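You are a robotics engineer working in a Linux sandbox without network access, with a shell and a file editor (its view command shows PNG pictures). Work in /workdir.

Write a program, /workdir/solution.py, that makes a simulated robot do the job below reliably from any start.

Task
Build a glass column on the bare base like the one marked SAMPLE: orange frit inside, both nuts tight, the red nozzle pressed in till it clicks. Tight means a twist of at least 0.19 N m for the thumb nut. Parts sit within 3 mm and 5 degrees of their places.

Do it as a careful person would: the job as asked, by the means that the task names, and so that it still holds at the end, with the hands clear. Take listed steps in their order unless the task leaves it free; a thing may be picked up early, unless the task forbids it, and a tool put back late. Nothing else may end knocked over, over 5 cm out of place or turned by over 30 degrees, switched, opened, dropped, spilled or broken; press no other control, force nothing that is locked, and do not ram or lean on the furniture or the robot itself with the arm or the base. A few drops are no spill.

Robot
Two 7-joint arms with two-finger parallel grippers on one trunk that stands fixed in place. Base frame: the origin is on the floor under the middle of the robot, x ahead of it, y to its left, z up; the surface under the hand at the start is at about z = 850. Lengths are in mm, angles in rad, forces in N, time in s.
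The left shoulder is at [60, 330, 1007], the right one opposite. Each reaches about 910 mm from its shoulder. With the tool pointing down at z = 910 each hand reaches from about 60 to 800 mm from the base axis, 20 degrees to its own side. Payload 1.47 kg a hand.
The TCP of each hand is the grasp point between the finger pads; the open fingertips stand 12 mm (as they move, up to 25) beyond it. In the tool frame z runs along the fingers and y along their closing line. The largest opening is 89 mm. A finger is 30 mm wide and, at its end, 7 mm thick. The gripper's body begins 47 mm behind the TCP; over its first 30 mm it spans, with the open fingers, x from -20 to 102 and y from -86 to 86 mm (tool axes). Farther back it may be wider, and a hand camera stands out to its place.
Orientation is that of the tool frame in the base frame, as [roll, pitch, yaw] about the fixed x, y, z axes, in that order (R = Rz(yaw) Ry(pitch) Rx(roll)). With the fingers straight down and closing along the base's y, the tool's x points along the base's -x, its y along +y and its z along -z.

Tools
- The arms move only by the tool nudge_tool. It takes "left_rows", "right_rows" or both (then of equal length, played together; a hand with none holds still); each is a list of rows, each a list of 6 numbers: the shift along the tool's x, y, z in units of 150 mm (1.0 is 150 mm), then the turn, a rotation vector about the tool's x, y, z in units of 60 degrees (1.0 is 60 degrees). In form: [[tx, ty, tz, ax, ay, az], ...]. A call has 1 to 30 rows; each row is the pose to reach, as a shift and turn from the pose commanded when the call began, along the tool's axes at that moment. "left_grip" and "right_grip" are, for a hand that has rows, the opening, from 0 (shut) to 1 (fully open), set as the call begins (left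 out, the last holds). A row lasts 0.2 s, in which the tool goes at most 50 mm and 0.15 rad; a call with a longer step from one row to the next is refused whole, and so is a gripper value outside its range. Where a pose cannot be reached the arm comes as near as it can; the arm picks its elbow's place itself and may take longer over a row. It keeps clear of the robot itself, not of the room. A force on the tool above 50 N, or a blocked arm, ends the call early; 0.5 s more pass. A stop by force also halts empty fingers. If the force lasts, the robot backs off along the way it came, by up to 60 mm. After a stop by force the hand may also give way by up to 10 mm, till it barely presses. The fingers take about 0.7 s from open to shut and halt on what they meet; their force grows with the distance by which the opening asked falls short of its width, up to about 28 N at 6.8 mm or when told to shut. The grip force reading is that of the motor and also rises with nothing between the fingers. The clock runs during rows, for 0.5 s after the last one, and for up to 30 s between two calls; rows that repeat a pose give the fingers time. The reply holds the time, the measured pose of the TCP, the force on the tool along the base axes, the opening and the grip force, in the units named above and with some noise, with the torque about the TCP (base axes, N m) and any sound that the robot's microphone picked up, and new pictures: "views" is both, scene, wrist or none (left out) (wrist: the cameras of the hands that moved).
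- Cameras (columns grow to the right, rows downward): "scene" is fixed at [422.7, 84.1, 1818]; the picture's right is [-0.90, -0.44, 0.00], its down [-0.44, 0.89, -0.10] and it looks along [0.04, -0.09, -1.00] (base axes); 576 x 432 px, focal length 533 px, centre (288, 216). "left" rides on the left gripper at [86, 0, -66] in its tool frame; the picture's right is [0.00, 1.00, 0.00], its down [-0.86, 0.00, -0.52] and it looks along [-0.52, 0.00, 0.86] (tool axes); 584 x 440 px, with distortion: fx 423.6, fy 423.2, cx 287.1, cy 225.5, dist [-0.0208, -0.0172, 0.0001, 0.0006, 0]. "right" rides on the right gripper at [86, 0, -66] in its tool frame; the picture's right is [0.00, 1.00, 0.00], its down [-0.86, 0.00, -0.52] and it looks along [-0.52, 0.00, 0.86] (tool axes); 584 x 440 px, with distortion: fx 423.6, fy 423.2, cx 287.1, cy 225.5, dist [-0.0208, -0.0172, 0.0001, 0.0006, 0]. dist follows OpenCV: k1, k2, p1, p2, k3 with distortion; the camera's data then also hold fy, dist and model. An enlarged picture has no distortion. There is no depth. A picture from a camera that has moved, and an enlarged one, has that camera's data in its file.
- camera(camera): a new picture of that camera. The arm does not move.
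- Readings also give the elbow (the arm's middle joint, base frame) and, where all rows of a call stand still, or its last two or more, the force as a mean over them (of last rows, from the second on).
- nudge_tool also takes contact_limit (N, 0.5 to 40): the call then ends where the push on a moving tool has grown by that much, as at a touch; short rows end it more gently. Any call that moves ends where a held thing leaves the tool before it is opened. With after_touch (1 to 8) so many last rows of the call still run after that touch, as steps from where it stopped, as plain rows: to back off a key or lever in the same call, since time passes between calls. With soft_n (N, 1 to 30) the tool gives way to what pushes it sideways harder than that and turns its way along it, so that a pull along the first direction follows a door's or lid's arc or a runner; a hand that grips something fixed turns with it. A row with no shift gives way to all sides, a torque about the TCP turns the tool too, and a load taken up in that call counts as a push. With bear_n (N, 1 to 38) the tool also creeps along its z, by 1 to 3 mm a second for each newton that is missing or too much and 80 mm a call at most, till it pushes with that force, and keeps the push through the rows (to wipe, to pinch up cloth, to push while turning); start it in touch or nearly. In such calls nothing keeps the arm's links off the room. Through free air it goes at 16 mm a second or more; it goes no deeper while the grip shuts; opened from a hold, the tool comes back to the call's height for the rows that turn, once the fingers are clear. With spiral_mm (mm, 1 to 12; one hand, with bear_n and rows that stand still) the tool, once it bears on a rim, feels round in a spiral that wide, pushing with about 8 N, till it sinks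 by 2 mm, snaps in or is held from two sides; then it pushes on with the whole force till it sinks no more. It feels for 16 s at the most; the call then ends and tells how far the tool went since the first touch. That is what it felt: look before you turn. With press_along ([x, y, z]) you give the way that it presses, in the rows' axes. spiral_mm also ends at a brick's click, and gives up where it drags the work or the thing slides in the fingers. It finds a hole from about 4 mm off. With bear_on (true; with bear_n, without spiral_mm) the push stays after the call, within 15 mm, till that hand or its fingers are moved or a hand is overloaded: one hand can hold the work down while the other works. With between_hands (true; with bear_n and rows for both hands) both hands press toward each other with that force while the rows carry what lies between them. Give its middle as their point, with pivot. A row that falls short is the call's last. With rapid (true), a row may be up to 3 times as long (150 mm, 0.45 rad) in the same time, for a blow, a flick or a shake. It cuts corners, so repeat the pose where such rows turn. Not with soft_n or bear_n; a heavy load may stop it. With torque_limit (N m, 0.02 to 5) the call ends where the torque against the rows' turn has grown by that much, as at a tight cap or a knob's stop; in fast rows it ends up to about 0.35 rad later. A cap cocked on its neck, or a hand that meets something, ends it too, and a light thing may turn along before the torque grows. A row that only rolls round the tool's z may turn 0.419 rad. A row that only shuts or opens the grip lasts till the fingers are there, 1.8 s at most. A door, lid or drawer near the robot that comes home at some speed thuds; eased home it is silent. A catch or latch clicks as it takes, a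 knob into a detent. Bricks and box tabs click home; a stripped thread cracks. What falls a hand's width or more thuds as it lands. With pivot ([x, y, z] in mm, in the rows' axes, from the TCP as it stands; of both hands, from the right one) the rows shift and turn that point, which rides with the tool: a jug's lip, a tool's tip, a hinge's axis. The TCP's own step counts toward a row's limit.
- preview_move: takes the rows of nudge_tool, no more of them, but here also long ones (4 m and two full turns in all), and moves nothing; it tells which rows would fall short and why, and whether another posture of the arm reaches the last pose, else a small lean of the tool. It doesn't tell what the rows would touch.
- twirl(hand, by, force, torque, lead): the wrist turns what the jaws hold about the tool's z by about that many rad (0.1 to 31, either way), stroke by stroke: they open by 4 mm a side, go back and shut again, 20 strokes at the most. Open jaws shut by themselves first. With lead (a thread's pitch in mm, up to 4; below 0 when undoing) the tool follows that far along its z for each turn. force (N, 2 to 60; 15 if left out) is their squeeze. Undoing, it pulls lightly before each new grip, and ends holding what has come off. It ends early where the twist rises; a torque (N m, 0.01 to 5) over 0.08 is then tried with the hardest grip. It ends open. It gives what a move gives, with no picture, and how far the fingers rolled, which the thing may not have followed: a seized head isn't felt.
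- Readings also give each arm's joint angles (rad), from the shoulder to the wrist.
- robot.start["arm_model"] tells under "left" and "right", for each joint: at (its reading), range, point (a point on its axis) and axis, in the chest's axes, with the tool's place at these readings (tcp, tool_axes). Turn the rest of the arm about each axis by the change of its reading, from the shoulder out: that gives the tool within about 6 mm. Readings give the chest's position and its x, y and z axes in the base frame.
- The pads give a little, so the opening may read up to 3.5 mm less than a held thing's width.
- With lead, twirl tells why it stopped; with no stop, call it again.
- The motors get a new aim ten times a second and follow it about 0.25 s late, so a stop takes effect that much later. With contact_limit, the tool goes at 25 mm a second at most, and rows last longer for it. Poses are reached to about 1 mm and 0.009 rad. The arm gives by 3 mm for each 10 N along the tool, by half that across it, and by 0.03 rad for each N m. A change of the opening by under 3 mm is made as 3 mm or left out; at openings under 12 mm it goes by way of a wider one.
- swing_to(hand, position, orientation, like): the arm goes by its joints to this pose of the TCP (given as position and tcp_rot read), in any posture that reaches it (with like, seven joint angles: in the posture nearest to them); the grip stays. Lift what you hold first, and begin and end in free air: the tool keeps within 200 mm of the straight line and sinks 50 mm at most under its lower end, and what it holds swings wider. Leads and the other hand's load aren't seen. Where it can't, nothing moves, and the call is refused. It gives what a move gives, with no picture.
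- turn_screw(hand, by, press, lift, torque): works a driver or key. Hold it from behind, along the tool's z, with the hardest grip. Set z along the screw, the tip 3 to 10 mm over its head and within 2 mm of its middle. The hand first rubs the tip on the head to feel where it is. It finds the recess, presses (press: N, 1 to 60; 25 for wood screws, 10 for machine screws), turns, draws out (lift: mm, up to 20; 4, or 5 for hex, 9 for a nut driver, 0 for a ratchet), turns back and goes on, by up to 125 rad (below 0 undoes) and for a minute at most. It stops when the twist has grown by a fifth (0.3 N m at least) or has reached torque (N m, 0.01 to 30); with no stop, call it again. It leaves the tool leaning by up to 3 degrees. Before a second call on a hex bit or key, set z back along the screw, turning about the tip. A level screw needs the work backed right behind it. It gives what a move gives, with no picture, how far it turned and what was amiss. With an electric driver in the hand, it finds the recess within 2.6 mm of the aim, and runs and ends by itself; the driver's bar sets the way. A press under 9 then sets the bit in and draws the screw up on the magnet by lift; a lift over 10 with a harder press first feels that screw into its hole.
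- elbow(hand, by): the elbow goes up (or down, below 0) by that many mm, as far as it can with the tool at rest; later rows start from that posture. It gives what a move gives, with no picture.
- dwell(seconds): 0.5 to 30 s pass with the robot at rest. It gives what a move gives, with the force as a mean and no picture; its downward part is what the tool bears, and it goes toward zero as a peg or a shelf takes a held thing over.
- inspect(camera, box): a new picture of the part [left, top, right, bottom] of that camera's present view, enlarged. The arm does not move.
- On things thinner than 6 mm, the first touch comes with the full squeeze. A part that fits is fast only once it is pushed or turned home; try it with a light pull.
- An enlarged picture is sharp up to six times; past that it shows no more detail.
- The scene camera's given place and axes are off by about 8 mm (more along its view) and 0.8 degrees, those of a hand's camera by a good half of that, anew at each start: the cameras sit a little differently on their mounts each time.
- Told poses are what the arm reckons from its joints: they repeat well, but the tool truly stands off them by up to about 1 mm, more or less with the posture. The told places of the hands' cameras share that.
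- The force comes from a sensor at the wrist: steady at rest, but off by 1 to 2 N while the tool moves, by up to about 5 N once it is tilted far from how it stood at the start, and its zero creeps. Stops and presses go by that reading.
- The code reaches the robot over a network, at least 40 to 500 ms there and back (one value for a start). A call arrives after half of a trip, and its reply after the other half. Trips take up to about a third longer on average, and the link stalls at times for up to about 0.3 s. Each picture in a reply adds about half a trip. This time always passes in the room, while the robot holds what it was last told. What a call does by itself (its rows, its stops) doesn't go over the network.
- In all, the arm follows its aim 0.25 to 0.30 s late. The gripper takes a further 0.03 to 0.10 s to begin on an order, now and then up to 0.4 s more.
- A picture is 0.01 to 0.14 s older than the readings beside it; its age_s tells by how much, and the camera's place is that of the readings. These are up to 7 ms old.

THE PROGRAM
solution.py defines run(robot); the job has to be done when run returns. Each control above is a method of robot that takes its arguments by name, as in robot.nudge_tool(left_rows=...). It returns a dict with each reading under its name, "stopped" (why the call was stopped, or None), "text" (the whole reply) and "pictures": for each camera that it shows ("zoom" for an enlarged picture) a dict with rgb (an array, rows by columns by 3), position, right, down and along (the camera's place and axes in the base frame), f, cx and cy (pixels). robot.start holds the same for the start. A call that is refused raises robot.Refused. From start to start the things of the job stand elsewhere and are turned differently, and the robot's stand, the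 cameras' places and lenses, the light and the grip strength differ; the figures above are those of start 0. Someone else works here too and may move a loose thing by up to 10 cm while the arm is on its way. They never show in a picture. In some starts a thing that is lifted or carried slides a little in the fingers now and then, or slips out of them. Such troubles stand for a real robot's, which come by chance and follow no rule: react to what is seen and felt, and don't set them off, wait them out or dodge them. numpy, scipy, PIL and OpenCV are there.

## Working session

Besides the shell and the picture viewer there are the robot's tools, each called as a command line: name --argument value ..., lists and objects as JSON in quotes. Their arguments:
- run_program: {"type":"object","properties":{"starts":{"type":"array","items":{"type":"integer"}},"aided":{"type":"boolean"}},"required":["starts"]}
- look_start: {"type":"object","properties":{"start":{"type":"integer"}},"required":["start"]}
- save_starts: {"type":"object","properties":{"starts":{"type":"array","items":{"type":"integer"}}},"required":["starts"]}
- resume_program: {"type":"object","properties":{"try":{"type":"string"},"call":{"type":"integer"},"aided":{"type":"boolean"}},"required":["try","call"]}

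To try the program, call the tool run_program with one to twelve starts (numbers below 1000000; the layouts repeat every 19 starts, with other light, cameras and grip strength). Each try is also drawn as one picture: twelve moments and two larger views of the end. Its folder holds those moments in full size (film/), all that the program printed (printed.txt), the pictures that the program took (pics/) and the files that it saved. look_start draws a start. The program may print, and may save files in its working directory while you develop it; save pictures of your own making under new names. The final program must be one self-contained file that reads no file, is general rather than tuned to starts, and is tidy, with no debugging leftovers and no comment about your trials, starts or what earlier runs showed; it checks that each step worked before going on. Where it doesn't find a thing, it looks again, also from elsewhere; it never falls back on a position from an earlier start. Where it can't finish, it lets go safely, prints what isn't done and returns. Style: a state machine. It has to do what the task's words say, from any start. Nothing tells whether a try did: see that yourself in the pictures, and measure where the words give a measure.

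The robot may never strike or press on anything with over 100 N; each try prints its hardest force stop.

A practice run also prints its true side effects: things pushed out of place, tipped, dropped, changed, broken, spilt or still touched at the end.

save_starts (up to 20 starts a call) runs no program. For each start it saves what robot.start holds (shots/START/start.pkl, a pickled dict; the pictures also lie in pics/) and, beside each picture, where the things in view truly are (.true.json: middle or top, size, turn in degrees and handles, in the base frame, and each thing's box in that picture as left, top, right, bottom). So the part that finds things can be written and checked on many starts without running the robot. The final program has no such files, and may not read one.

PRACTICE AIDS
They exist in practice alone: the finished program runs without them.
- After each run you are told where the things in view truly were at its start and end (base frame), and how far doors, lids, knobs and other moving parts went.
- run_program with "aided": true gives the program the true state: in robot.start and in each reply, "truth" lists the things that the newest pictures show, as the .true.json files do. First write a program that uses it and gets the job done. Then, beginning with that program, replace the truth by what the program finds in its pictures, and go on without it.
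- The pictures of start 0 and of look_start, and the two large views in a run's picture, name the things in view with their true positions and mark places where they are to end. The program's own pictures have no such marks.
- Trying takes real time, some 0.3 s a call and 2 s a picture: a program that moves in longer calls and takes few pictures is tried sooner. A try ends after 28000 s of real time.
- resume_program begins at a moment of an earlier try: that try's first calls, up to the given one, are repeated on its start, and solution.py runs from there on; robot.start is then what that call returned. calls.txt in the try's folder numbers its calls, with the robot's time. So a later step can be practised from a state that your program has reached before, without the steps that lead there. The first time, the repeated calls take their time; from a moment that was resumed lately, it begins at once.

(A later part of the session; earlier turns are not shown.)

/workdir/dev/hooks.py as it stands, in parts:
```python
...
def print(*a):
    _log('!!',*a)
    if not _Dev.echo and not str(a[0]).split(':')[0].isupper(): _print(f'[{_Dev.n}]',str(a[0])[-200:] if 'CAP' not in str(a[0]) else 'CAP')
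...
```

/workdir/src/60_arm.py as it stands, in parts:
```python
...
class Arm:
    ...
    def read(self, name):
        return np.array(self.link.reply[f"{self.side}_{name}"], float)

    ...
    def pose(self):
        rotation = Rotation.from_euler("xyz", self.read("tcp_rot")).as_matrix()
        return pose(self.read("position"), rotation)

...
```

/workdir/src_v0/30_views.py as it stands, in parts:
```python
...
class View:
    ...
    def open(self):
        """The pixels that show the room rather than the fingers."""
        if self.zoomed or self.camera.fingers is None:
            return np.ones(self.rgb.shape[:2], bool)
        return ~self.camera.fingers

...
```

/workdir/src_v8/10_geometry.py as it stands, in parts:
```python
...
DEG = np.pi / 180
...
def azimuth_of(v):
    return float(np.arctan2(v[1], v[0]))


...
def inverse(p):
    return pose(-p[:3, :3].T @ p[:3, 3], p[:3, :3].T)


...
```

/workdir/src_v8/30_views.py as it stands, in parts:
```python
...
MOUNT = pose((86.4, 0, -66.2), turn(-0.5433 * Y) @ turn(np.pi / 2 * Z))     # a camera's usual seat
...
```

```bash
cd /workdir; sed -n 1,30p src/10_geometry.py; sed -n 95,265p src/20_shapes.py
```

```text
"""Builds a glass column on the bare base, like the sample.

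The hand cameras survey the bench and are calibrated on what they see. Each part is then found
by colour and shape, looked at from close by, picked up, measured in the fingers, lowered onto
its seat by sight and touch, and checked there. The thumb nuts are run down and tightened in
turns, and the nozzle is pressed in until it clicks.

The job is the state machine ColumnBuilder at the end of this file.
"""

import contextlib
import copy
import dataclasses
import enum
import functools
import itertools

import cv2
import numpy as np
from scipy import ndimage
from scipy.spatial.transform import Rotation

X, Y, Z = np.eye(3)
DEG = np.pi / 180


# ---------------------------------------------------------------------------
# Geometry. A pose is a 4 x 4 matrix; lengths are in mm.
# ---------------------------------------------------------------------------

        return Solid(*self.pieces, *other.pieces, bores=self.bores + other.bores)

    def creases(self):
        return np.vstack([line for piece in self.pieces + self.bores for line in piece.creases()])

    def skin(self):
        return np.vstack([piece.skin(4) for piece in self.pieces])

    def hulls(self, place):
        """The corners of each convex piece, with the solid at that pose."""
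        return [apply(place, piece.corners) for piece in self.pieces]

    def edges(self, eye):
        """Points and directions of the edges that are in sight from the eye."""
        lines = np.vstack([self.creases] + [line for piece in self.pieces + self.bores
                                            for line in piece.flanks(eye)])
        if not self.clear:
            steps = np.geomspace(0.5, 2 * self.radius, 12 + int(self.radius / 4))
            sight = lines[:, :3] + steps[:, None, None] * unit(eye - lines[:, :3])
            inside = np.any([piece.depth(sight) > 0.05 for piece in self.pieces], axis=0)
            for bore in self.bores:
                inside &= bore.depth(sight) < -0.05
            lines = lines[~inside.any(0)]
        return lines[:, :3], lines[:, 3:]


def tip_reach(opening):
    """How far the fingertips stand beyond the TCP; the fingers swing on 55 mm links."""
    return np.sqrt(55 ** 2 - (opening / 2 - 9) ** 2) - 30.0


@functools.lru_cache(maxsize=None)
def fingers(opening):
    """The fingers with their links, in the tool frame."""
    half, tip = opening / 2, tip_reach(opening)
    return Solid(*[Box((-width, side * inner, tip - back), (width, side * outer, tip - front))
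                   for side in (-1, 1) for width, inner, outer, front, back in
                   ((15.5, half, half + 7, 0, 39), (8, half + 7, half + 10.5, 7, 22),
                    (8, half + 7, half + 13.5, 22, 39), (15, half, half + 20, 38, 74),
                    (9, half + 20, half + 34, 49, 74), (7, half + 34, 56 + 0.68 * half, 57, 90))])


@functools.lru_cache(maxsize=None)
def hand(opening):
    """The fingers, the gripper's body, the camera and the arm's last link, in the tool frame."""
    return Solid(*fingers(opening).pieces, Box((-15, -25, -48), (15, 25, -15)),
                 Box((-25, -50, -72), (25, 50, -48)), Box((-29, -50, -98), (29, 50, -72)),
                 Box((-38, -50, -150), (38, 50, -98)), Box((-56, -17, -115), (-30, 17, -79)),
                 Box((25, -12, -120), (74, 12, -86)), Box((73, -15, -96), (105, 15, -62)),
                 Lathe((50, -300), (50, -150)))


BULGE = Lathe((15, -65), (45, -50), (65, -15), (65, 15))     # several of these cover the forearm


# ---------------------------------------------------------------------------
# The parts, and the order in which they go together.
# ---------------------------------------------------------------------------

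ROD_X = 33.0            # each rod stands this far from the column's axis
ROD_TOP = 148.0         # over the middle of the base plate
NUT_HOME = 140.0        # a tight nut's middle over that of the base plate
THREAD_PITCH = 1.0
TIGHT_TWIST = 0.3       # N m, safely over the 0.19 that makes a thumb nut tight


def at_rods(*profile):
    return [Lathe(*profile, x=x) for x in (-ROD_X, ROD_X)]


@dataclasses.dataclass(frozen=True, eq=False)
class Kind:
    """A kind of thing. Its frame lies in its middle, with z up as it sits in the column."""
    name: str
    colour: str
    solid: Solid
    width: float = 0.0          # between the pads
    squeeze: float = 7.0        # by how much the grip is asked to fall short of the width
    tip_levels: tuple = ()      # the z down to which the fingertips may reach, the best first
    round: bool = True
    reversible: bool = False    # the same either way up


PLATE = Box((-56, -42, -7), (56, 42, 7))
BARE_BASE = Solid(PLATE, *at_rods((3, 7), (3, ROD_TOP - 1), (2, ROD_TOP)))
BASE = Kind("base", "slate", Solid(PLATE), round=False)
BOARD = Kind("parts board", "grey", Solid(Box((-80, -80, -8), (80, 80, 8))), round=False)
OUTLET = Kind("outlet block", "white",
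              Solid(Box((-45, -16, -16), (45, 16, 0)), Lathe((7.5, 0), (7.5, 14.5), (6, 16)),
                    bores=at_rods((3.3, -16), (3.3, 0))),
              width=32, tip_levels=(-12, -8, -5), round=False)
RING = Kind("seal ring", "black",
            Solid(Lathe((13.9, -3.8), (13.9, 3.8)), bores=[Lathe((8, -3.8), (8, 3.8))]),
            width=28, squeeze=3.3, tip_levels=(-2.5, -1.5), reversible=True)
TUBE = Kind("glass tube", "glass",
            Solid(Lathe((12, -42.5), (12, 42.5)), bores=[Lathe((7.9, -42.5), (7.9, 42.5))],
                  clear=True),
            width=24, squeeze=6, tip_levels=(15, 25), reversible=True)
FRIT = Kind("frit", "orange", Solid(Lathe((6, -8), (7.2, -6.8), (7.2, 6.8), (6, 8))),
            width=14.4, squeeze=5, tip_levels=(-1.5, 1), reversible=True)
INLET = Kind("inlet block", "blue",
             Solid(Box((-45, -16, -4), (45, 16, 12)), Lathe((6, -12), (7.5, -10.5), (7.5, -4)),
                   bores=[*at_rods((3.3, -4), (3.3, 12)), Lathe((2.8, 2), (2.8, 12))]),
             width=32, tip_levels=(-1, 3, 6, 7.5), round=False)
NUT = Kind("thumb nut", "black",
           Solid(Lathe((12.5, -3), (12.5, 8)), Lathe((6.7, -8), (6.7, -3)),
                 bores=[Lathe((3.3, -8), (3.3, 8))]),
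           width=25, squeeze=9, tip_levels=(-4, -1, 2))
NOZZLE = Kind("nozzle", "red",
              Solid(Lathe((7, -7.5), (7, 12.5), (4.2, 15.5)), Lathe((2.55, -15.3), (2.55, -7.5))),
              width=14, squeeze=14, tip_levels=(-4, 1, 4))


@dataclasses.dataclass(frozen=True, eq=False)
class Fitting:
    """How a part goes onto its host, in the host's frame."""
    kind: Kind
    seat: np.ndarray    # where its middle comes to rest
    entry: float        # the height over the seat at which it meets what guides it
    release: float = 0  # the height over the seat at which it should be let go
    slide: float = 2    # the greatest height over the seat from which it gets home alone


FITTINGS = (        # their host is the base
    Fitting(OUTLET, 23 * Z, entry=141, release=38, slide=75),
    Fitting(RING, 27 * Z, entry=16, slide=8),
    Fitting(TUBE, 73.5 * Z, entry=8),
    Fitting(FRIT, 47 * Z, entry=77, release=72, slide=74),
    Fitting(INLET, 120 * Z, entry=32),
    Fitting(NUT, 145.7 * Z - ROD_X * X, entry=10.3, slide=3),
    Fitting(NUT, 145.7 * Z + ROD_X * X, entry=10.3, slide=3),
    Fitting(NOZZLE, 139.5 * Z, entry=8),
)
# The rods leave the hand little room, so the ring is best put on the outlet block beforehand.
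RING_ON_OUTLET = Fitting(RING, 4 * Z, entry=16, slide=8)


def assembly(fittings):
    """The base with those parts on it."""
    solid = BARE_BASE
    for fitting in fittings:
        middle = flat(fitting.seat) + NUT_HOME * Z if fitting.kind is NUT else fitting.seat
        solid = solid.joined(fitting.kind.solid.moved(middle))
    return solid


@dataclasses.dataclass(eq=False)
class Thing:
    kind: Kind
    pose: np.ndarray
    score: float = 0.0  # how well the pictures bear it out; 0 while it is missing

    @property
    def middle(self):
        return self.pose[:3, 3]

    @property
    def tilt(self):
        tilt = angle(self.pose[:3, 2], Z)
        return min(tilt, np.pi - tilt) if self.kind.reversible else tilt

    def hulls(self):
        return self.kind.solid.hulls(self.pose)


@dataclasses.dataclass(eq=False)
class Load(Thing):
    """A thing in the fingers, with its pose in the tool frame."""
    width: float = 0.0
```

```bash
cd /workdir; cat dev/off.py dev/hooks.py; for n in 133 136 137; do echo == $n; cat runs/045_start$n/printed.txt; done
```

```text
"""Offline access to a recorded run."""
exec(open('/workdir/dev/common.py').read())
exec(open('/workdir/dev/hooks.py').read()); print=_print
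_S0=pickle.load(open('/workdir/shots/0/start.pkl','rb'))
class Run:
    def __init__(s,name):
        s.dir=glob.glob(f'/workdir/runs/{name}')[0]; r,s.snaps=pickle.load(open(s.dir+'/rec.pkl','rb')); s.rep={n:d for n,_,_,d in r}; s.calls={n:(a,k) for n,a,k,_ in r}
        F=sorted(glob.glob(s.dir+'/pics/*.png'),key=lambda f:int(f.split('/')[-1].split('_')[0])); N=[n for n,a,_,d in r if d['pictures'] and a!='start']; s.files=dict(zip(N[::-1],F[::-1]))
    def job(s,call):
        n=max(k for k in s.snaps if k<=call and (k>0 or len(s.snaps)==1)) if any(0<k<=call for k in s.snaps) else min(k for k in s.snaps if k>0)
        class R: start=s.rep[n]
        return _restore(R,s.snaps[n])[0]
    def pic(s,call):
        side,p=next(iter(s.rep[call]['pictures'].items())); return side,dict(p,rgb=np.array(Image.open(s.files[call]).convert('RGB')))
    def view(s,call,j=None):
        j=j or s.job(call); side,p=s.pic(call); arm=j.arms[side=='right']; d=s.rep[call]
        return View(p,arm.camera,np.array(d[side+'_position']),fingers(round(d[side+'_grip_width'])).hulls(np.eye(4))+(arm.load.hulls() if arm.load else []))
    def looks(s,a,b): return [n for n in range(a,b+1) if n in s.rep and s.rep[n]['pictures'] and 'scene' not in s.rep[n]['pictures']]
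def support_image(v,so,T,mm=None,size=500,c=None):
    c=T[:3,3] if c is None else c; mm=mm or so.radius*1.25
    r=mm/v.pixel_mm(c); uv=v.project(c); k=size/2/r
    M=np.array([[k,0,size/2-k*uv[0]],[0,k,size*.38-k*uv[1]]])
    im=cv2.warpAffine(v.rgb,M,(size,int(size*.76)),flags=cv2.INTER_CUBIC)
    P,D=visible_edges(so,T,v); w=match_edges(v,P,D,T,.6).weights*len(P); px=v.project(apply(T,P))
    for p,a,sh in zip(px@M[:,:2].T+M[:,2],w,v.shows(px)):
        if abs(p).max()<5000 and sh: cv2.circle(im,tuple(int(round(x*16)) for x in p),16,(0,255,0) if a>.4 else (255,0,255),-1,cv2.LINE_AA,4)
    return im


# ===== DEV HOOKS =====
import pickle as _pk, time as _time, traceback as _tb
np.set_printoptions(precision=1, suppress=True, linewidth=200)
_NAMES={'column base':BASE,'outlet block':OUTLET,'seal ring':RING,'column tube':TUBE,'frit':FRIT,'inlet block':INLET,'thumb nut':NUT,'inlet nozzle':NOZZLE,'column parts board':BOARD}
_CAP=1700
class _Dev:
    n=0; replies=[]; truth=None; clock=0; snaps={}; lines=[]; job=None; echo=False
def _log(*a):
    s=f'{_Dev.n:3d} {_Dev.clock:5.0f} '+' '.join(map(str,a)); _Dev.lines.append(s)
    if _Dev.echo: _print(s)
_print=print
def print(*a):
    _log('!!',*a)
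    if not _Dev.echo and not str(a[0]).split(':')[0].isupper(): _print(f'[{_Dev.n}]',str(a[0])[-200:] if 'CAP' not in str(a[0]) else 'CAP')
class _Rec:
    def __init__(s,r): s.r=r; s.start=r.start; s.Refused=r.Refused; s.keep(r.start,'start',{})
    def keep(s,rep,name,kw):
        d={k:v for k,v in rep.items() if k!='pictures'}; d['pictures']={c:{k:v for k,v in p.items() if k!='rgb'} for c,p in (rep.get('pictures') or {}).items()}
        _Dev.replies.append((_Dev.n,name,kw,d)); _Dev.clock=rep.get('clock',_Dev.clock)
        if rep.get('pictures'): _Dev.truth=rep.get('truth')
    def __getattr__(s,name):
        def f(**kw):
            _Dev.n+=1
            if _Dev.clock>_CAP: raise RuntimeError('CAP')
            rep=getattr(s.r,name)(**kw); s.keep(rep,name,kw)
            h=kw.get('hand') or ('left' if 'left_rows' in kw else 'right')
            o={k:(round(v,2) if isinstance(v,float) else v) for k,v in kw.items() if not k.endswith('_rows') and k not in('press_along','hand','position','orientation','like')}
            ex={a[-22:]:b for a,b in rep.items() if not a.startswith(('left_','right_','chest','clock','text','pictures','truth','stopped','right joints','left joints','taken','hardest','stops','force stops'))}
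            if h+'_position' in rep: _log('   .',name[:5],h[0],len(kw.get(h+'_rows',[])),o or '','p',rep[h+'_position'],'F',rep[h+'_ft_force'],'Mz',rep[h+'_wrist_torque'][2],'w',rep[h+'_grip_width'],rep[h+'_grasp_force'],(rep['stopped'] or '').split(';')[0][10:],ex or '')
            return rep
        return f
def _err(kind,mid):
    c=[np.array(t['centre'],float)-(70*Z if kind is BASE else 0) for t in _Dev.truth or [] if _NAMES.get(t['name']) is kind]
    if not c: return ''
    i=int(np.argmin([length(x-mid) for x in c])); t=[t for t in _Dev.truth if _NAMES.get(t['name']) is kind][i]
    return f"err {mid-c[i]} ttilt {t.get('tilt')}"
def _wrap(cls,name,after):
    f=getattr(cls,name)
    def g(self,*a,**k):
        r=f(self,*a,**k); after(self,r,*a); return r
    setattr(cls,name,g)
def _th(t): return f'{t.kind.name} {t.middle} tilt {t.tilt/DEG:.1f} s {t.score:.2f}'
_wrap(Bench,'sight_base',lambda b,r,v:_log(' base',len(v),_th(b.base),f'yaw {azimuth_of(b.base.pose[:3,0])/DEG:.1f}',_err(BASE,b.base.middle)))
_wrap(Bench,'map_clutter',lambda b,r,v:_log(' stock level',round(b.level,1),'edge',b.near_edge,'|',' | '.join(_th(t) for t in [b.base,b.sample,b.board]+b.loose)))
_wrap(Bench,'sight_part',lambda b,r,t,v:_log(' part',_th(t),f'raw {edge_support(t.kind.solid,t.pose,v[-1:]):.2f}',_err(t.kind,t.middle)))
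_fih=fit_in_hand
def fit_in_hand(load,view,*a):
    r=_fih(load,view,*a); d=step_between(load.pose,r.pose); _log(' hand',r.kind.name,r.middle,'moved',d[:3],f'pitch {d[4]/DEG:.1f} s {r.score:.2f}',_err(r.kind,apply(view.tool,r.middle))); return r
_foc=fit_on_host
def fit_on_host(f,base,views):
    r=_foc(f,base,views); _log(' check',_th(r),'off',apply(inverse(base),r.middle)-f.seat,_err(r.kind,r.middle)); return r
class _P(_pk.Pickler):
    def persistent_id(s,o):
        if isinstance(o,Kind): return 'K'+o.name
        if isinstance(o,Fitting): return 'F%d'%(*FITTINGS,RING_ON_OUTLET).index(o)
        if isinstance(o,Link): return 'L'
        if isinstance(o,(Relief,Planner,View)): return 'N'
        if isinstance(o,type) and globals().get(o.__name__) is o: return 'C'+o.__name__
class _U(_pk.Unpickler):
    def persistent_load(s,i): return {'K':lambda:[k for k in _NAMES.values() if k.name==i[1:]][0],'F':lambda:(*FITTINGS,RING_ON_OUTLET)[int(i[1:])],'L':lambda:s.link,'N':lambda:None,'C':lambda:globals()[i[1:]]}[i[0]]()
def _snap(j,state):
    import io,zlib; b=io.BytesIO(); _P(b).dump((state.name,j.__dict__)); _Dev.snaps.setdefault(_Dev.n,zlib.compress(b.getvalue(),1))
def _restore(robot,blob):
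    import io,zlib; j=ColumnBuilder.__new__(ColumnBuilder); u=_U(io.BytesIO(zlib.decompress(blob))); u.link=Link(robot); name,d=u.load(); j.placed=False; j.fitting=FITTINGS[0]; j.insertions=0; j.__dict__.update(d)
    j.bench.skyline=j.bench.relief(); j.bench.__dict__.setdefault('mishaps',[]); j.bench.__dict__.setdefault('ring_on_outlet',False)
    for a in j.arms:
        if not hasattr(a.camera,'mount'): a.camera.mount=shifted(MOUNT,(-.4,0,.2)); a.camera.offset=a.offset
        if not hasattr(a.reach,'senses'): a.reach=Reach(_S0['arm_model'][a.side],_S0['chest position'])
    if j.part and len(j.bench.fitted)<8: j.planner=Planner(j.bench,j.arms,j.part,j.fitting)
    return j,State[name]
_step=ColumnBuilder.step
def _stepper(j,state):
    _snap(j,state); _log(state.name,len(j.bench.fitted)); r=_step(j,state)
    if state is State.PLAN and r in(State.PICK,State.INSERT,State.SET_DOWN):
        t=j.transfer; u=t.load.pose[:3,2]; _log(' plan',t.arm.side,t.load.kind.name,'direct' if t.direct else f'relay {t.goal[:3,3]} {t.goal[2,2]:.0f}',f'pitch {np.arctan2(u[0],-u[2])/DEG:.0f}',t.load.middle)
    return r
ColumnBuilder.step=_stepper
_RESUME=None
_MODES={}
def _scatter(j):
    rng=np.random.default_rng(int(j.bench.base.middle[0]))
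    for part in list(j.bench.loose):
        try:
            j.part=part; P=j.planner=Planner(j.bench,j.arms,part,j.fitting); S=variants(part.kind,part.pose); j.transfer=P.best(S,S,False)
            if not j.transfer: continue
            j.pick(); a=j.arm; spot=P.free_spots[0]+rng.uniform(-25,25,3)*(X+Y)
            T=pose(spot+a.pose[:3,3]-apply(a.pose,a.load.middle),a.pose[:3,:3])
            for _ in range(99):
                G=nudged(T,np.r_[0,0,150,rng.uniform(20,60)*DEG*heading(rng.uniform(0,7))])
                if a.reach.strain(shifted(G,60*Z))<9: break
            a.travel(G); way=heading(rng.uniform(0,7))@a.pose[:3,:3]; part.pose=a.pose@a.load.pose; a.load=None
            a.nudge([pose(k*20*way) for k in (1,2,3)],**{a.side+'_grip':1.0}); _log(' dropped',part.kind.name,part.middle); part.pose=pose(flat(part.middle)+860*Z); part.score=1
        except Setback as e: print('scatter',e); j.arm.load=None; j.arm.rise()
def _ringtest(j,state):
    rng=np.random.default_rng(int(j.link.reply['left_position'][0]*10)); os_=ColumnBuilder.over_seat; D=np.zeros(2)
    def over(self,h):
        T=os_(self,h); return shifted(T,D[0]*unit(np.cross(T[:3,1],Z))+D[1]*T[:3,1])
    ColumnBuilder.over_seat=over
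    state=j.step(state)
    for k in range(99):
        sq=(3.4,4.3,5.5)[k%3]; object.__setattr__(RING,'squeeze',sq)
        if k%3==0: D0=rng.choice([-1.5,1.5])*(k>0),rng.choice([-.5,0,.5])*(k>0)
        j.attempts=0; j.bench.mishaps=[]; D[:]=D0; out=[]
        while not j.bench.ring_on_outlet:
            if state is State.DONE: return
            was=state; state=j.step(state)
            if was is State.PICK: out.append(f'w{j.arm.opening}')
            if was is State.CHECK:
                D[:]=0; t={x['name']:x for x in _Dev.truth}.get('seal ring',{}); out.append(f"z{t.get('centre',[0]*3)[2]:.0f}/{t.get('tilt')}")
            if was in (State.PRESS,State.SEARCH,State.SET_DOWN): out.append(was.name)
        _print(_Dev.n,sq,np.array(D0),*out)
        j.bench.ring_on_outlet=False; j.part.score=1; j.part.pose=j.bench.seat(j.fitting)
        while True:
            if state is State.DONE: return
            j.insertions=2; was=state; state=j.step(state)
            if was is State.SET_DOWN and state is State.PLAN: break
def _quick(j,state,wob):
    rng=np.random.default_rng(int(j.link.reply['left_position'][0]*10)); b=j.bench; ptc=ColumnBuilder.press_till_click; bear=Arm.bear; n=[0]
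    def p(self,*a):
        if not n[0]:
            d=3*heading(rng.uniform(0,7)); _print('spiral end',self.arm.pose[:3,3]-self.over_seat(0)[:3,3],'to',d@self.arm.pose[:3,:3]); self.arm.bear(6); self.arm.shift(flat(self.over_seat(0)[:3,3]+d-self.arm.pose[:3,3]))
            if not wob: Arm.bear=lambda *a,**k:None
        n[0]+=1; c=_Dev.n; ptc(self,*a); Arm.bear=bear; _print('press',c,_Dev.n,'held' if self.holding else 'tips',self.clicked)
    ColumnBuilder.press_till_click=p
    while len(b.fitted)<8 and state is not State.DONE:
        if len(b.fitted)==3: b.fitted.append(FITTINGS[3])
        if len(b.fitted)==5: b.fitted+=FITTINGS[5:7]; j.nuts_tight=True
        state=j.step(state)
    b.fitted=b.fitted[:5]; return state
def _drops(j,order):
    rng=np.random.default_rng(int(j.link.reply['left_position'][0]*10)); b=j.bench
    for f in order:
        Bench.next_fitting=lambda s:FITTINGS[f]
        for k in range(4):
            state=State.SEARCH if k else State.PLAN; j.attempts=4 if k else 0; b.mishaps=[]; out=[]; c=_Dev.n
            while state not in (State.INSERT,State.FINISH):
                was=state; state=j.step(state)
                if was is not State.PLAN: out.append(was.name[:3]+('!' if state is State.RECOVER else ''))
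            if k: _print(c,FITTINGS[f].kind.name,*out,'FAIL' if state is State.FINISH else f'{Thing(j.part.kind,j.arm.pose@j.arm.load.pose).tilt/DEG:.0f}',_err(j.part.kind,apply(j.arm.pose,j.arm.load.middle)) if j.arm.load else '')
            if state is State.FINISH: j.arm.load=None; break
            a=j.arm; P=j.planner
            if k==3:
                j.transfer=P.to_bench([])
                if j.transfer: j.step(State.SET_DOWN)
                if not a.load: break
            spot=P.free_spots[0]; T=pose(spot+a.pose[:3,3]-apply(a.pose,a.load.middle),a.pose[:3,:3])
            try:
                for _ in range(999):
                    G=nudged(T,np.r_[0,0,rng.uniform(90,140),rng.uniform(40,90)*DEG*heading(rng.uniform(0,7))])
                    if a.reach.strain(shifted(G,90*Z))<9 and b.skyline.gaps(a.free_way(G,89))[-1]>8: break
                a.travel(G); a.move(G,step=12); a.load=None; a.grip(80); _log(' dropped',j.part.kind.name)
            except Setback as e: print('drop',e); a.load=None; a.grip(80)
            a.rise()
def run(robot):
    t0=_time.time(); _Dev.n=_RESUME[0] if _RESUME else 0; _Dev.replies=[]; _Dev.snaps={}; _Dev.lines=[]
    robot=_Rec(robot)
    try:
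        j,state=_restore(robot,_RESUME[1]) if _RESUME else (ColumnBuilder(robot),State.SURVEY); _Dev.job=j
        if _MODES.get(tuple(robot.start['left_position']))=='scatter': j.step(state); _scatter(j); state=State.SEARCH
        if _MODES.get(tuple(robot.start['left_position']))=='ring': _ringtest(j,state); state=State.DONE
        m=_MODES.get(tuple(robot.start['left_position']),'')
        if m[:5]=='quick':
            state=_quick(j,state,m=='quick')
            if state is not State.DONE: _drops(j,[5,3,5]); state=State.DONE
        if m[:4]=='drop': j.step(state); _drops(j,[int(c) for c in m[4:]]); state=State.DONE
        while state is not State.DONE: state=j.step(state)
    except Exception: print(_tb.format_exc()[-900:])
    finally:
        if not _Dev.echo:
            _pk.dump((_Dev.replies,_Dev.snaps),open('rec.pkl','wb')); open('log.txt','w').write('\n'.join(_Dev.lines)+'\n')
            _print('real',round(_time.time()-t0),'cpu',round(_time.process_time()))
== 133
PICK: the frit is not where it was
INSERT: the right hand was stopped in row 6 (right hand): the held thing left the tool; the commanded pose is now the measured one
RECOVER: the inlet block is not in the fingers
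PICK: the inlet block is not in the fingers
CHECK: the inlet block does not sit in its place
The column is built.
== 136
PICK: the thumb nut is not where it was
PICK: the thumb nut is not where it was
INSERT: the robot refused a call: it found no way there; nothing moved
INSERT: the robot refused a call: it found no way there; nothing moved
SET_DOWN: the robot refused a call: it found no way there; nothing moved
The column is built.
== 137
CHECK: the seal ring does not sit in its place
PICK: the outlet block is not where it was
PICK: the outlet block is not where it was
CHECK: the outlet block does not sit in its place
PICK: the outlet block is not where it was
PICK: the inlet block is not where it was
PICK: the left hand was stopped in row 4 (left hand): the held thing left the tool; the commanded pose is now the measured one
RECOVER: the thumb nut is not in the fingers
The column is built.
```

```bash
cd /workdir; ls runs/045_start136; grep -n -i "refus\|no way" runs/045_start136/calls.txt | cut -c1-400; sed -n 1,5p runs/045_start136/calls.txt | cut -c1-300; grep -l "found no way" runs/*/printed.txt runs/*/log.txt
```

```text
calls.txt
film
film.png
pics
printed.txt
solution.py
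1 2.3 s swing_to
2 3.9 s swing_to
3 6.3 s swing_to
4 8.1 s nudge_tool
5 9.9 s swing_to
runs/026_start1/printed.txt
runs/045_start136/printed.txt
runs/031_start54/log.txt
runs/032_start14/log.txt
runs/032_start16/log.txt
runs/032_start7/log.txt
runs/038_start88/log.txt
```

```bash
cd /workdir; grep -n -B6 -A4 "found no way" runs/038_start88/log.txt runs/032_start14/log.txt | cut -c1-220 | head -70; ls runs/045_start136/pics | grep png | tr '\n' ' '
```

```text
runs/038_start88/log.txt-749-586  1459    . nudge l 9  p [481.6, -84.2, 1041.0] F [-0.8, -0.4, -0.9] Mz -0.04 w 13.6 16.5  
runs/038_start88/log.txt-750-587  1460    . nudge l 1  p [482.9, -83.3, 1050.5] F [-0.7, -0.4, -1.3] Mz -0.05 w 13.6 16.6  
runs/038_start88/log.txt-751-588  1462    . swing l 0  p [480.7, -84.0, 1051.0] F [-1.1, -0.6, -1.1] Mz -0.06 w 13.6 16.7  
runs/038_start88/log.txt-752-589  1465    . nudge l 9  p [472.4, -120.7, 1062.3] F [-0.7, 0.1, -1.2] Mz -0.07 w 13.6 16.8  
runs/038_start88/log.txt-753-590  1466    . swing l 0  p [470.9, -121.1, 1065.2] F [-0.9, -0.3, -1.4] Mz -0.01 w 13.6 16.8  
runs/038_start88/log.txt-754-591  1469    . nudge l 9  p [427.4, -176.9, 1059.0] F [-0.6, 0.0, -1.3] Mz -0.02 w 13.6 17.1  {' as far as the arm can': 'row 9 (row 9: the arm would meet the other arm; short by 9.0 mm and 0
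runs/038_start88/log.txt:755:592  1469 !! INSERT: the robot refused a call: it found no way there; nothing moved
runs/038_start88/log.txt-756-592  1469 RECOVER 7
runs/038_start88/log.txt-757-593  1470    . nudge l 1 {'views': 'wrist'} p [427.5, -176.9, 1059.1] F [-0.6, 0.0, -1.3] Mz -0.02 w 13.6 16.5  
runs/038_start88/log.txt-758-593  1470  hand nozzle [-19.1   0.1  20.6] moved [-0.1 -0.   0.1] pitch 0.4 s 0.59 err [-0.7 -0.2 -0.3] ttilt 2
runs/038_start88/log.txt-759-593  1470 PLAN 7
--
runs/038_start88/log.txt-781-611  1508    . nudge l 9  p [479.1, -84.5, 1040.1] F [-1.0, -0.5, -1.2] Mz -0.06 w 13.6 16.2  
runs/038_start88/log.txt-782-612  1509    . nudge l 1  p [481.2, -83.6, 1050.3] F [-1.0, -0.4, -1.1] Mz -0.06 w 13.6 17.1  
runs/038_start88/log.txt-783-613  1511    . swing l 0  p [478.6, -84.3, 1049.5] F [-0.9, -0.5, -1.1] Mz -0.05 w 13.6 16.5  
runs/038_start88/log.txt-784-614  1513    . nudge l 9  p [470.7, -122.1, 1063.5] F [-0.7, -0.2, -0.9] Mz -0.03 w 13.6 16.4  
runs/038_start88/log.txt-785-615  1515    . swing l 0  p [469.7, -121.8, 1065.7] F [-1.1, -0.7, -1.1] Mz 0.03 w 13.6 16.5  
runs/038_start88/log.txt-786-616  1518    . nudge l 9  p [426.9, -176.6, 1060.0] F [-0.7, -0.4, -1.3] Mz 0.04 w 13.6 16.8  {' as far as the arm can': 'row 9 (row 9: the arm would meet the other arm; short by 9.0 mm and 0
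runs/038_start88/log.txt:787:617  1518 !! INSERT: the robot refused a call: it found no way there; nothing moved
runs/038_start88/log.txt-788-617  1518 RECOVER 7
runs/038_start88/log.txt-789-618  1519    . nudge l 1 {'views': 'wrist'} p [427.0, -176.6, 1060.0] F [-0.8, -0.5, -1.3] Mz 0.05 w 13.6 16.6  
runs/038_start88/log.txt-790-618  1519  hand nozzle [-19.2   0.1  20.8] moved [-0.1 -0.   0. ] pitch 0.3 s 0.62 err [-0.4 -0.   0.4] ttilt 2
runs/038_start88/log.txt-791-618  1519 PLAN 7
--
runs/038_start88/log.txt-845-658  1615    . nudge l 9  p [484.0, -79.9, 1041.5] F [-1.0, -0.8, -1.5] Mz -0.05 w 13.6 16.8  
runs/038_start88/log.txt-846-659  1616    . nudge l 1  p [486.3, -79.5, 1051.2] F [-1.5, -0.2, -1.0] Mz -0.13 w 13.6 16.2  
runs/038_start88/log.txt-847-660  1618    . swing l 0  p [484.0, -80.6, 1051.9] F [-1.0, -0.5, -1.1] Mz -0.07 w 13.6 17.2  
runs/038_start88/log.txt-848-661  1621    . nudge l 9  p [473.7, -118.9, 1062.0] F [-0.8, -0.6, -0.9] Mz 0.02 w 13.6 16.8  
runs/038_start88/log.txt-849-662  1622    . swing l 0  p [473.1, -119.4, 1065.3] F [-1.1, -0.4, -1.1] Mz -0.03 w 13.6 16.2  
runs/038_start88/log.txt-850-663  1625    . nudge l 9  p [427.1, -177.7, 1058.6] F [-0.9, -0.2, -1.3] Mz 0.01 w 13.6 16.4  {' as far as the arm can': 'row 9 (row 9: the arm would meet the other arm; short by 8.0 mm and 0
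runs/038_start88/log.txt:851:664  1625 !! INSERT: the robot refused a call: it found no way there; nothing moved
runs/038_start88/log.txt-852-664  1625 RECOVER 7
runs/038_start88/log.txt-853-665  1626    . nudge l 1 {'views': 'wrist'} p [427.6, -178.6, 1058.7] F [-1.0, -0.1, -1.3] Mz -0.01 w 13.6 16.4  
runs/038_start88/log.txt-854-665  1626  hand nozzle [-19.2  -0.   19.4] moved [-0.1 -0.   0. ] pitch 0.2 s 0.62 err [-1.   0.   0.3] ttilt 2
runs/038_start88/log.txt-855-665  1626 PLAN 7
--
runs/038_start88/log.txt-954-742  1789    . nudge l 9  p [482.0, -83.7, 1041.7] F [-1.1, -0.1, -1.2] Mz -0.1 w 13.6 16.7  
runs/038_start88/log.txt-955-743  1790    . nudge l 1  p [484.8, -83.5, 1051.3] F [-1.0, -0.5, -1.6] Mz -0.06 w 13.6 16.5  
runs/038_start88/log.txt-956-744  1792    . swing l 0  p [481.9, -83.5, 1052.4] F [-1.0, -0.7, -1.1] Mz -0.06 w 13.6 17.0  
runs/038_start88/log.txt-957-745  1794    . nudge l 9  p [473.1, -120.8, 1061.2] F [-0.7, -0.6, -1.5] Mz 0.01 w 13.6 16.7  
runs/038_start88/log.txt-958-746  1796    . swing l 0  p [471.7, -121.9, 1065.4] F [-1.1, -0.6, -1.5] Mz 0.0 w 13.6 16.3  
runs/038_start88/log.txt-959-747  1799    . nudge l 9  p [427.6, -176.6, 1059.9] F [-0.8, -0.5, -1.4] Mz 0.04 w 13.6 16.6  {' as far as the arm can': 'row 9 (row 9: the arm would meet the other arm; short by 9.0 mm and 0
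runs/038_start88/log.txt:960:748  1799 !! INSERT: the robot refused a call: it found no way there; nothing moved
runs/038_start88/log.txt-961-748  1799 RECOVER 7
runs/038_start88/log.txt-962-749  1800    . nudge l 1 {'views': 'wrist'} p [427.8, -176.6, 1060.0] F [-0.8, -0.6, -1.5] Mz 0.05 w 13.6 16.1  
runs/038_start88/log.txt-963-749  1800  hand nozzle [-19.8   0.   19.8] moved [-0.9 -0.   0. ] pitch 0.8 s 0.57 err [-1.  0.  1.] ttilt 2
runs/038_start88/log.txt-964-749  1800 PLAN 7
--
runs/038_start88/log.txt-986-767  1837    . nudge l 9  p [481.3, -83.6, 1040.8] F [-0.9, -0.4, -1.3] Mz -0.06 w 13.6 16.4  
runs/038_start88/log.txt-987-768  1838    . nudge l 1  p [483.7, -82.5, 1050.0] F [-1.0, -0.7, -1.4] Mz -0.04 w 13.6 15.8  
runs/038_start88/log.txt-988-769  1840    . swing l 0  p [480.1, -82.2, 1050.6] F [-0.9, -0.8, -1.3] Mz -0.03 w 13.6 16.5  
runs/038_start88/log.txt-989-770  1843    . nudge l 9  p [471.7, -120.9, 1062.3] F [-0.7, -0.3, -1.1] Mz -0.02 w 13.6 17.0  
runs/038_start88/log.txt-990-771  1844    . swing l 0  p [470.5, -120.5, 1065.7] F [-0.8, -0.7, -1.5] Mz 0.02 w 13.6 16.8  
runs/038_start88/log.txt-991-772  1847    . nudge l 9  p [427.5, -178.2, 1060.0] F [-0.7, -0.4, -1.5] Mz 0.03 w 13.6 16.2  {' as far as the arm can': 'row 9 (row 9: the arm would meet the other arm; short by 8.0 mm and 0
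runs/038_start88/log.txt:992:773  1847 !! INSERT: the robot refused a call: it found no way there; nothing moved
runs/038_start88/log.txt-993-773  1847 RECOVER 7
runs/038_start88/log.txt-994-774  1848    . nudge l 1 {'views': 'wrist'} p [427.6, -178.1, 1060.0] F [-0.6, -0.4, -1.5] Mz 0.03 w 13.6 16.3  
runs/038_start88/log.txt-995-774  1848  hand nozzle [-19.9   0.   19.8] moved [-0.1 -0.   0. ] pitch 0.1 s 0.59 err [-0.6 -0.6  0.9] ttilt 3
runs/038_start88/log.txt-996-774  1848 PLAN 7
--
runs/032_start14/log.txt-692-547  1098    . nudge r 12  p [602.8, -139.6, 1053.3] F [-0.6, 0.1, -0.2] Mz -0.01 w 25.2 22.9  
runs/032_start14/log.txt-693-548  1100    . nudge r 10  p [586.4, 35.4, 1061.7] F [-1.5, -0.1, 0.5] Mz -0.09 w 25.2 22.5  
runs/032_start14/log.txt-694-549  1102    . swing r 0  p [586.2, 34.2, 1057.3] F [-1.7, 0.1, 0.5] Mz -0.12 w 25.2 23.1  
runs/032_start14/log.txt-695-550  1104    . nudge r 6  p [541.8, 78.0, 1057.6] F [-2.6, -0.7, 0.9] Mz -0.15 w 25.2 23.0  
runs/032_start14/log.txt-696-551  1105    . swing r 0  p [541.1, 77.9, 1056.5] F [-2.1, -0.6, 0.3] Mz -0.13 w 25.2 22.5  
runs/032_start14/log.txt-697-552  1108    . nudge r 8  p [479.9, -14.7, 1060.6] F [-2.7, -1.4, -0.1] Mz 0.07 w 24.8 22.6  
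runs/032_start14/log.txt:698:553  1108 !! drop the robot refused a call: it found no way there; nothing moved
runs/032_start14/log.txt-699-554  1110    . nudge r 1 {'right_grip': 0.9} p [480.0, -14.4, 1060.7] F [-2.9, -1.2, -0.1] Mz 0.03 w 80.0 0.1  {'heard': 'thud'}
runs/032_start14/log.txt-700-554  1110 SEARCH 5
runs/032_start14/log.txt-701-555  1112    . swing r 0  p [561.3, -369.1, 1142.7] F [-1.9, -1.6, -1.2] Mz 0.35 w 80.0 0.0  {'heard': 'thud'}
000_left.png 000_right.png 000_scene.png 011_scene.png 016_left.png 018_left.png 021_left.png 023_left.png 026_left.png 028_left.png 031_left.png 033_left.png 041_right.png 044_right.png 046_right.png 049_right.png 051_right.png 054_right.png 056_right.png 059_right.png 066_right.png 070_right.png 076_right.png 084_right.png 087_right.png 092_right.png 104_right.png 106_right.png 119_right.png 122_right.png 125_right.png 130_right.png 135_right.png 140_right.png 144_right.png 150_right.png 163_right.png 166_right.png 168_right.png 170_right.png 174_right.png 177_right.png 183_right.png 189_right.png 192_right.png 197_right.png 208_right.png 210_right.png 213_right.png 217_right.png 222_right.png 229_right.png 232_right.png 236_right.png 246_right.png 248_right.png 251_right.png 255_right.png 263_right.png 272_right.png 277_right.png 281_right.png 297_right.png 299_right.png 302_right.png 307_right.png 312_right.png 316_right.png 319_right.png 324_right.png 339_right.png 342_right.png 361_right.png 363_right.png 368_right.png 376_left.png 378_left.png 380_left.png 383_left.png 385_left.png 387_left.png 389_left.png 391_left.png 397_right.png 399_right.png 401_right.png 403_right.png 405_right.png 407_right.png 409_right.png 412_right.png 419_left.png 424_left.png 429_left.png 431_left.png 433_left.png 435_left.png 437_left.png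 439_left.png 441_left.png 444_left.png 450_right.png 452_right.png 454_right.png 456_right.png 459_right.png 463_right.png 467_right.png 469_right.png 474_left.png 481_left.png 487_left.png 495_left.png 498_left.png 504_left.png 510_left.png 514_left.png 520_left.png 523_left.png 527_left.png 532_left.png 547_left.png 550_left.png 555_left.png 559_left.png 562_left.png 566_left.png 579_left.png 583_left.png 604_left.png 607_left.png 671_left.png 675_left.png 743_left.png 747_left.png 781_left.png 785_left.png 794_right.png 799_right.png 804_right.png 808_right.png 814_right.png 818_right.png 838_right.png 841_right.png 
```

```bash
cd /workdir; python3 - <<'E'
exec(open('/workdir/dev/off.py').read())
import json
for n in '467_right 469_right 474_left 481_left 487_left 495_left 498_left 504_left 510_left 514_left 520_left 523_left 527_left 532_left 547_left 550_left 555_left 559_left 562_left 566_left 579_left'.split():
    p=json.load(open(f'runs/045_start136/pics/{n}.json'))
    C=pose(np.array(p['position']),np.c_[p['right'],p['down'],p['along']]); T=C@inverse(MOUNT)
    print(n,T[:3,3],'z',T[:3,2].round(2).tolist(),'az',round(azimuth_of(T[:3,0])/DEG))
E
sed -n 465,535p runs/045_start136/calls.txt | tr '\n' ';'
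```

```text
467_right [ 418.1 -195.1 1176.6] z [0.13, -0.23, -0.96] az -60
469_right [ 383.9 -291.9 1150.4] z [0.01, 0.02, -1.0] az -110
474_left [ 582.1  291.5 1130.9] z [-0.0, 0.0, -1.0] az -9
481_left [570.4 291.9 914.5] z [0.86, -0.14, -0.5] az -9
487_left [570.4 294.1 915.3] z [0.85, -0.16, -0.5] az -11
495_left [ 509.6 -101.  1059.5] z [-0.0, 0.0, -1.0] az -53
498_left [ 438.5 -155.2 1060.5] z [-0.0, 0.0, -1.0] az -53
504_left [ 564.3 -111.7 1060.5] z [0.66, -0.41, -0.63] az -48
510_left [ 509.9 -101.  1059.5] z [0.0, -0.0, -1.0] az -53
514_left [ 437.7 -155.8 1060.4] z [-0.0, -0.0, -1.0] az -53
520_left [ 569.2 -110.  1066.9] z [0.68, -0.4, -0.61] az -49
523_left [ 314.4 -212.7 1067.1] z [0.42, -0.74, -0.53] az -59
527_left [ 322.2 -224.4 1056. ] z [0.37, -0.79, -0.49] az -43
532_left [ 320.2 -211.1 1064.4] z [0.0, -0.85, -0.52] az -90
547_left [ 320.4 -224.1 1070.8] z [-0.0, 0.0, -1.0] az -75
550_left [ 320.5 -223.7  914.4] z [0.0, -0.0, -1.0] az -76
555_left [ 320.2 -223.7  914.6] z [0.0, -0.0, -1.0] az -77
559_left [ 501.4  -93.  1057.2] z [-0.0, 0.0, -1.0] az -38
562_left [ 446.4 -164.5 1055.3] z [0.0, 0.0, -1.0] az -38
566_left [ 473.9 -128.1 1043.1] z [-0.01, 0.01, -1.0] az -38
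579_left [ 467.4  -53.3 1076.1] z [0.45, -0.54, -0.71] az 11
465 1069.4 s swing_to;466 1070.7 s nudge_tool;467 1073.0 s swing_to;468 1075.1 s swing_to;469 1076.0 s nudge_tool;470 1077.9 s swing_to;471 1079.6 s swing_to;472 1080.8 s nudge_tool;473 1083.0 s swing_to;474 1084.9 s swing_to;475 1085.8 s nudge_tool;476 1089.3 s swing_to;477 1090.3 s nudge_tool;478 1091.7 s swing_to;479 1092.7 s nudge_tool;480 1093.7 s swing_to;481 1101.7 s nudge_tool;482 1104.2 s nudge_tool;483 1105.7 s nudge_tool;484 1107.8 s nudge_tool;485 1111.0 s nudge_tool;486 1112.5 s nudge_tool;487 1114.7 s swing_to;488 1115.6 s nudge_tool;489 1118.2 s swing_to;490 1119.1 s nudge_tool;491 1120.1 s nudge_tool;492 1121.5 s swing_to;493 1127.7 s nudge_tool;494 1128.7 s nudge_tool;495 1130.5 s nudge_tool;496 1133.4 s nudge_tool;497 1135.2 s nudge_tool;498 1137.5 s nudge_tool;499 1138.5 s nudge_tool;500 1140.2 s nudge_tool;501 1144.8 s nudge_tool;502 1146.3 s swing_to;503 1147.3 s nudge_tool;504 1150.0 s nudge_tool;505 1151.2 s swing_to;506 1152.1 s nudge_tool;507 1155.3 s nudge_tool;508 1156.4 s swing_to;509 1157.7 s nudge_tool;510 1158.7 s nudge_tool;511 1160.3 s nudge_tool;512 1161.4 s nudge_tool;513 1162.3 s nudge_tool;514 1164.3 s nudge_tool;515 1165.9 s nudge_tool;516 1167.7 s nudge_tool;517 1168.8 s nudge_tool;518 1171.0 s nudge_tool;519 1172.9 s swing_to;520 1174.6 s swing_to;521 1176.0 s nudge_tool;522 1177.0 s nudge_tool;523 1179.2 s swing_to;524 1180.2 s nudge_tool;525 1182.1 s swing_to;526 1183.2 s nudge_tool;527 1185.8 s swing_to;528 1187.8 s nudge_tool;529 1190.3 s nudge_tool;530 1252.4 s twirl;531 1253.8 s nudge_tool;532 1256.2 s swing_to;533 1257.8 s nudge_tool;534 1259.7 s nudge_tool;535 1260.7 s nudge_tool;
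```

View /workdir/runs/045_start136/film.png

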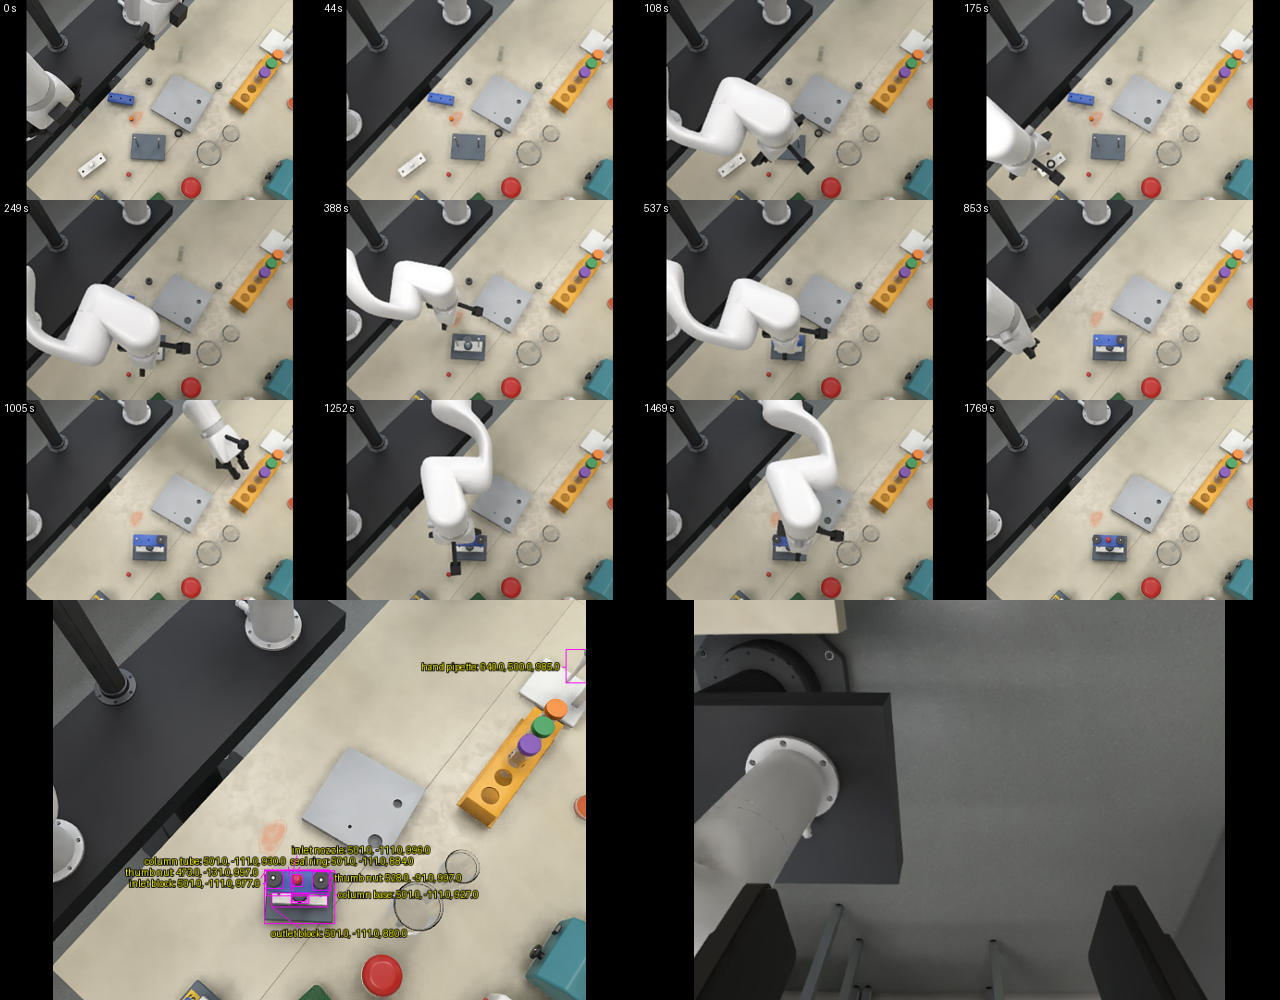

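```bash
cd /workdir; python3 - <<'E'
from PIL import Image
import numpy as np
N='368_right 419_left 424_left 474_left 481_left 487_left'.split()
I=[np.array(Image.open(f'runs/045_start136/pics/{n}.png').convert('RGB').resize((438,330))) for n in N]
Image.fromarray(np.vstack([np.hstack(I[:3]),np.hstack(I[3:])])).save('v/a.png')
E
```

```text
(no output)
```

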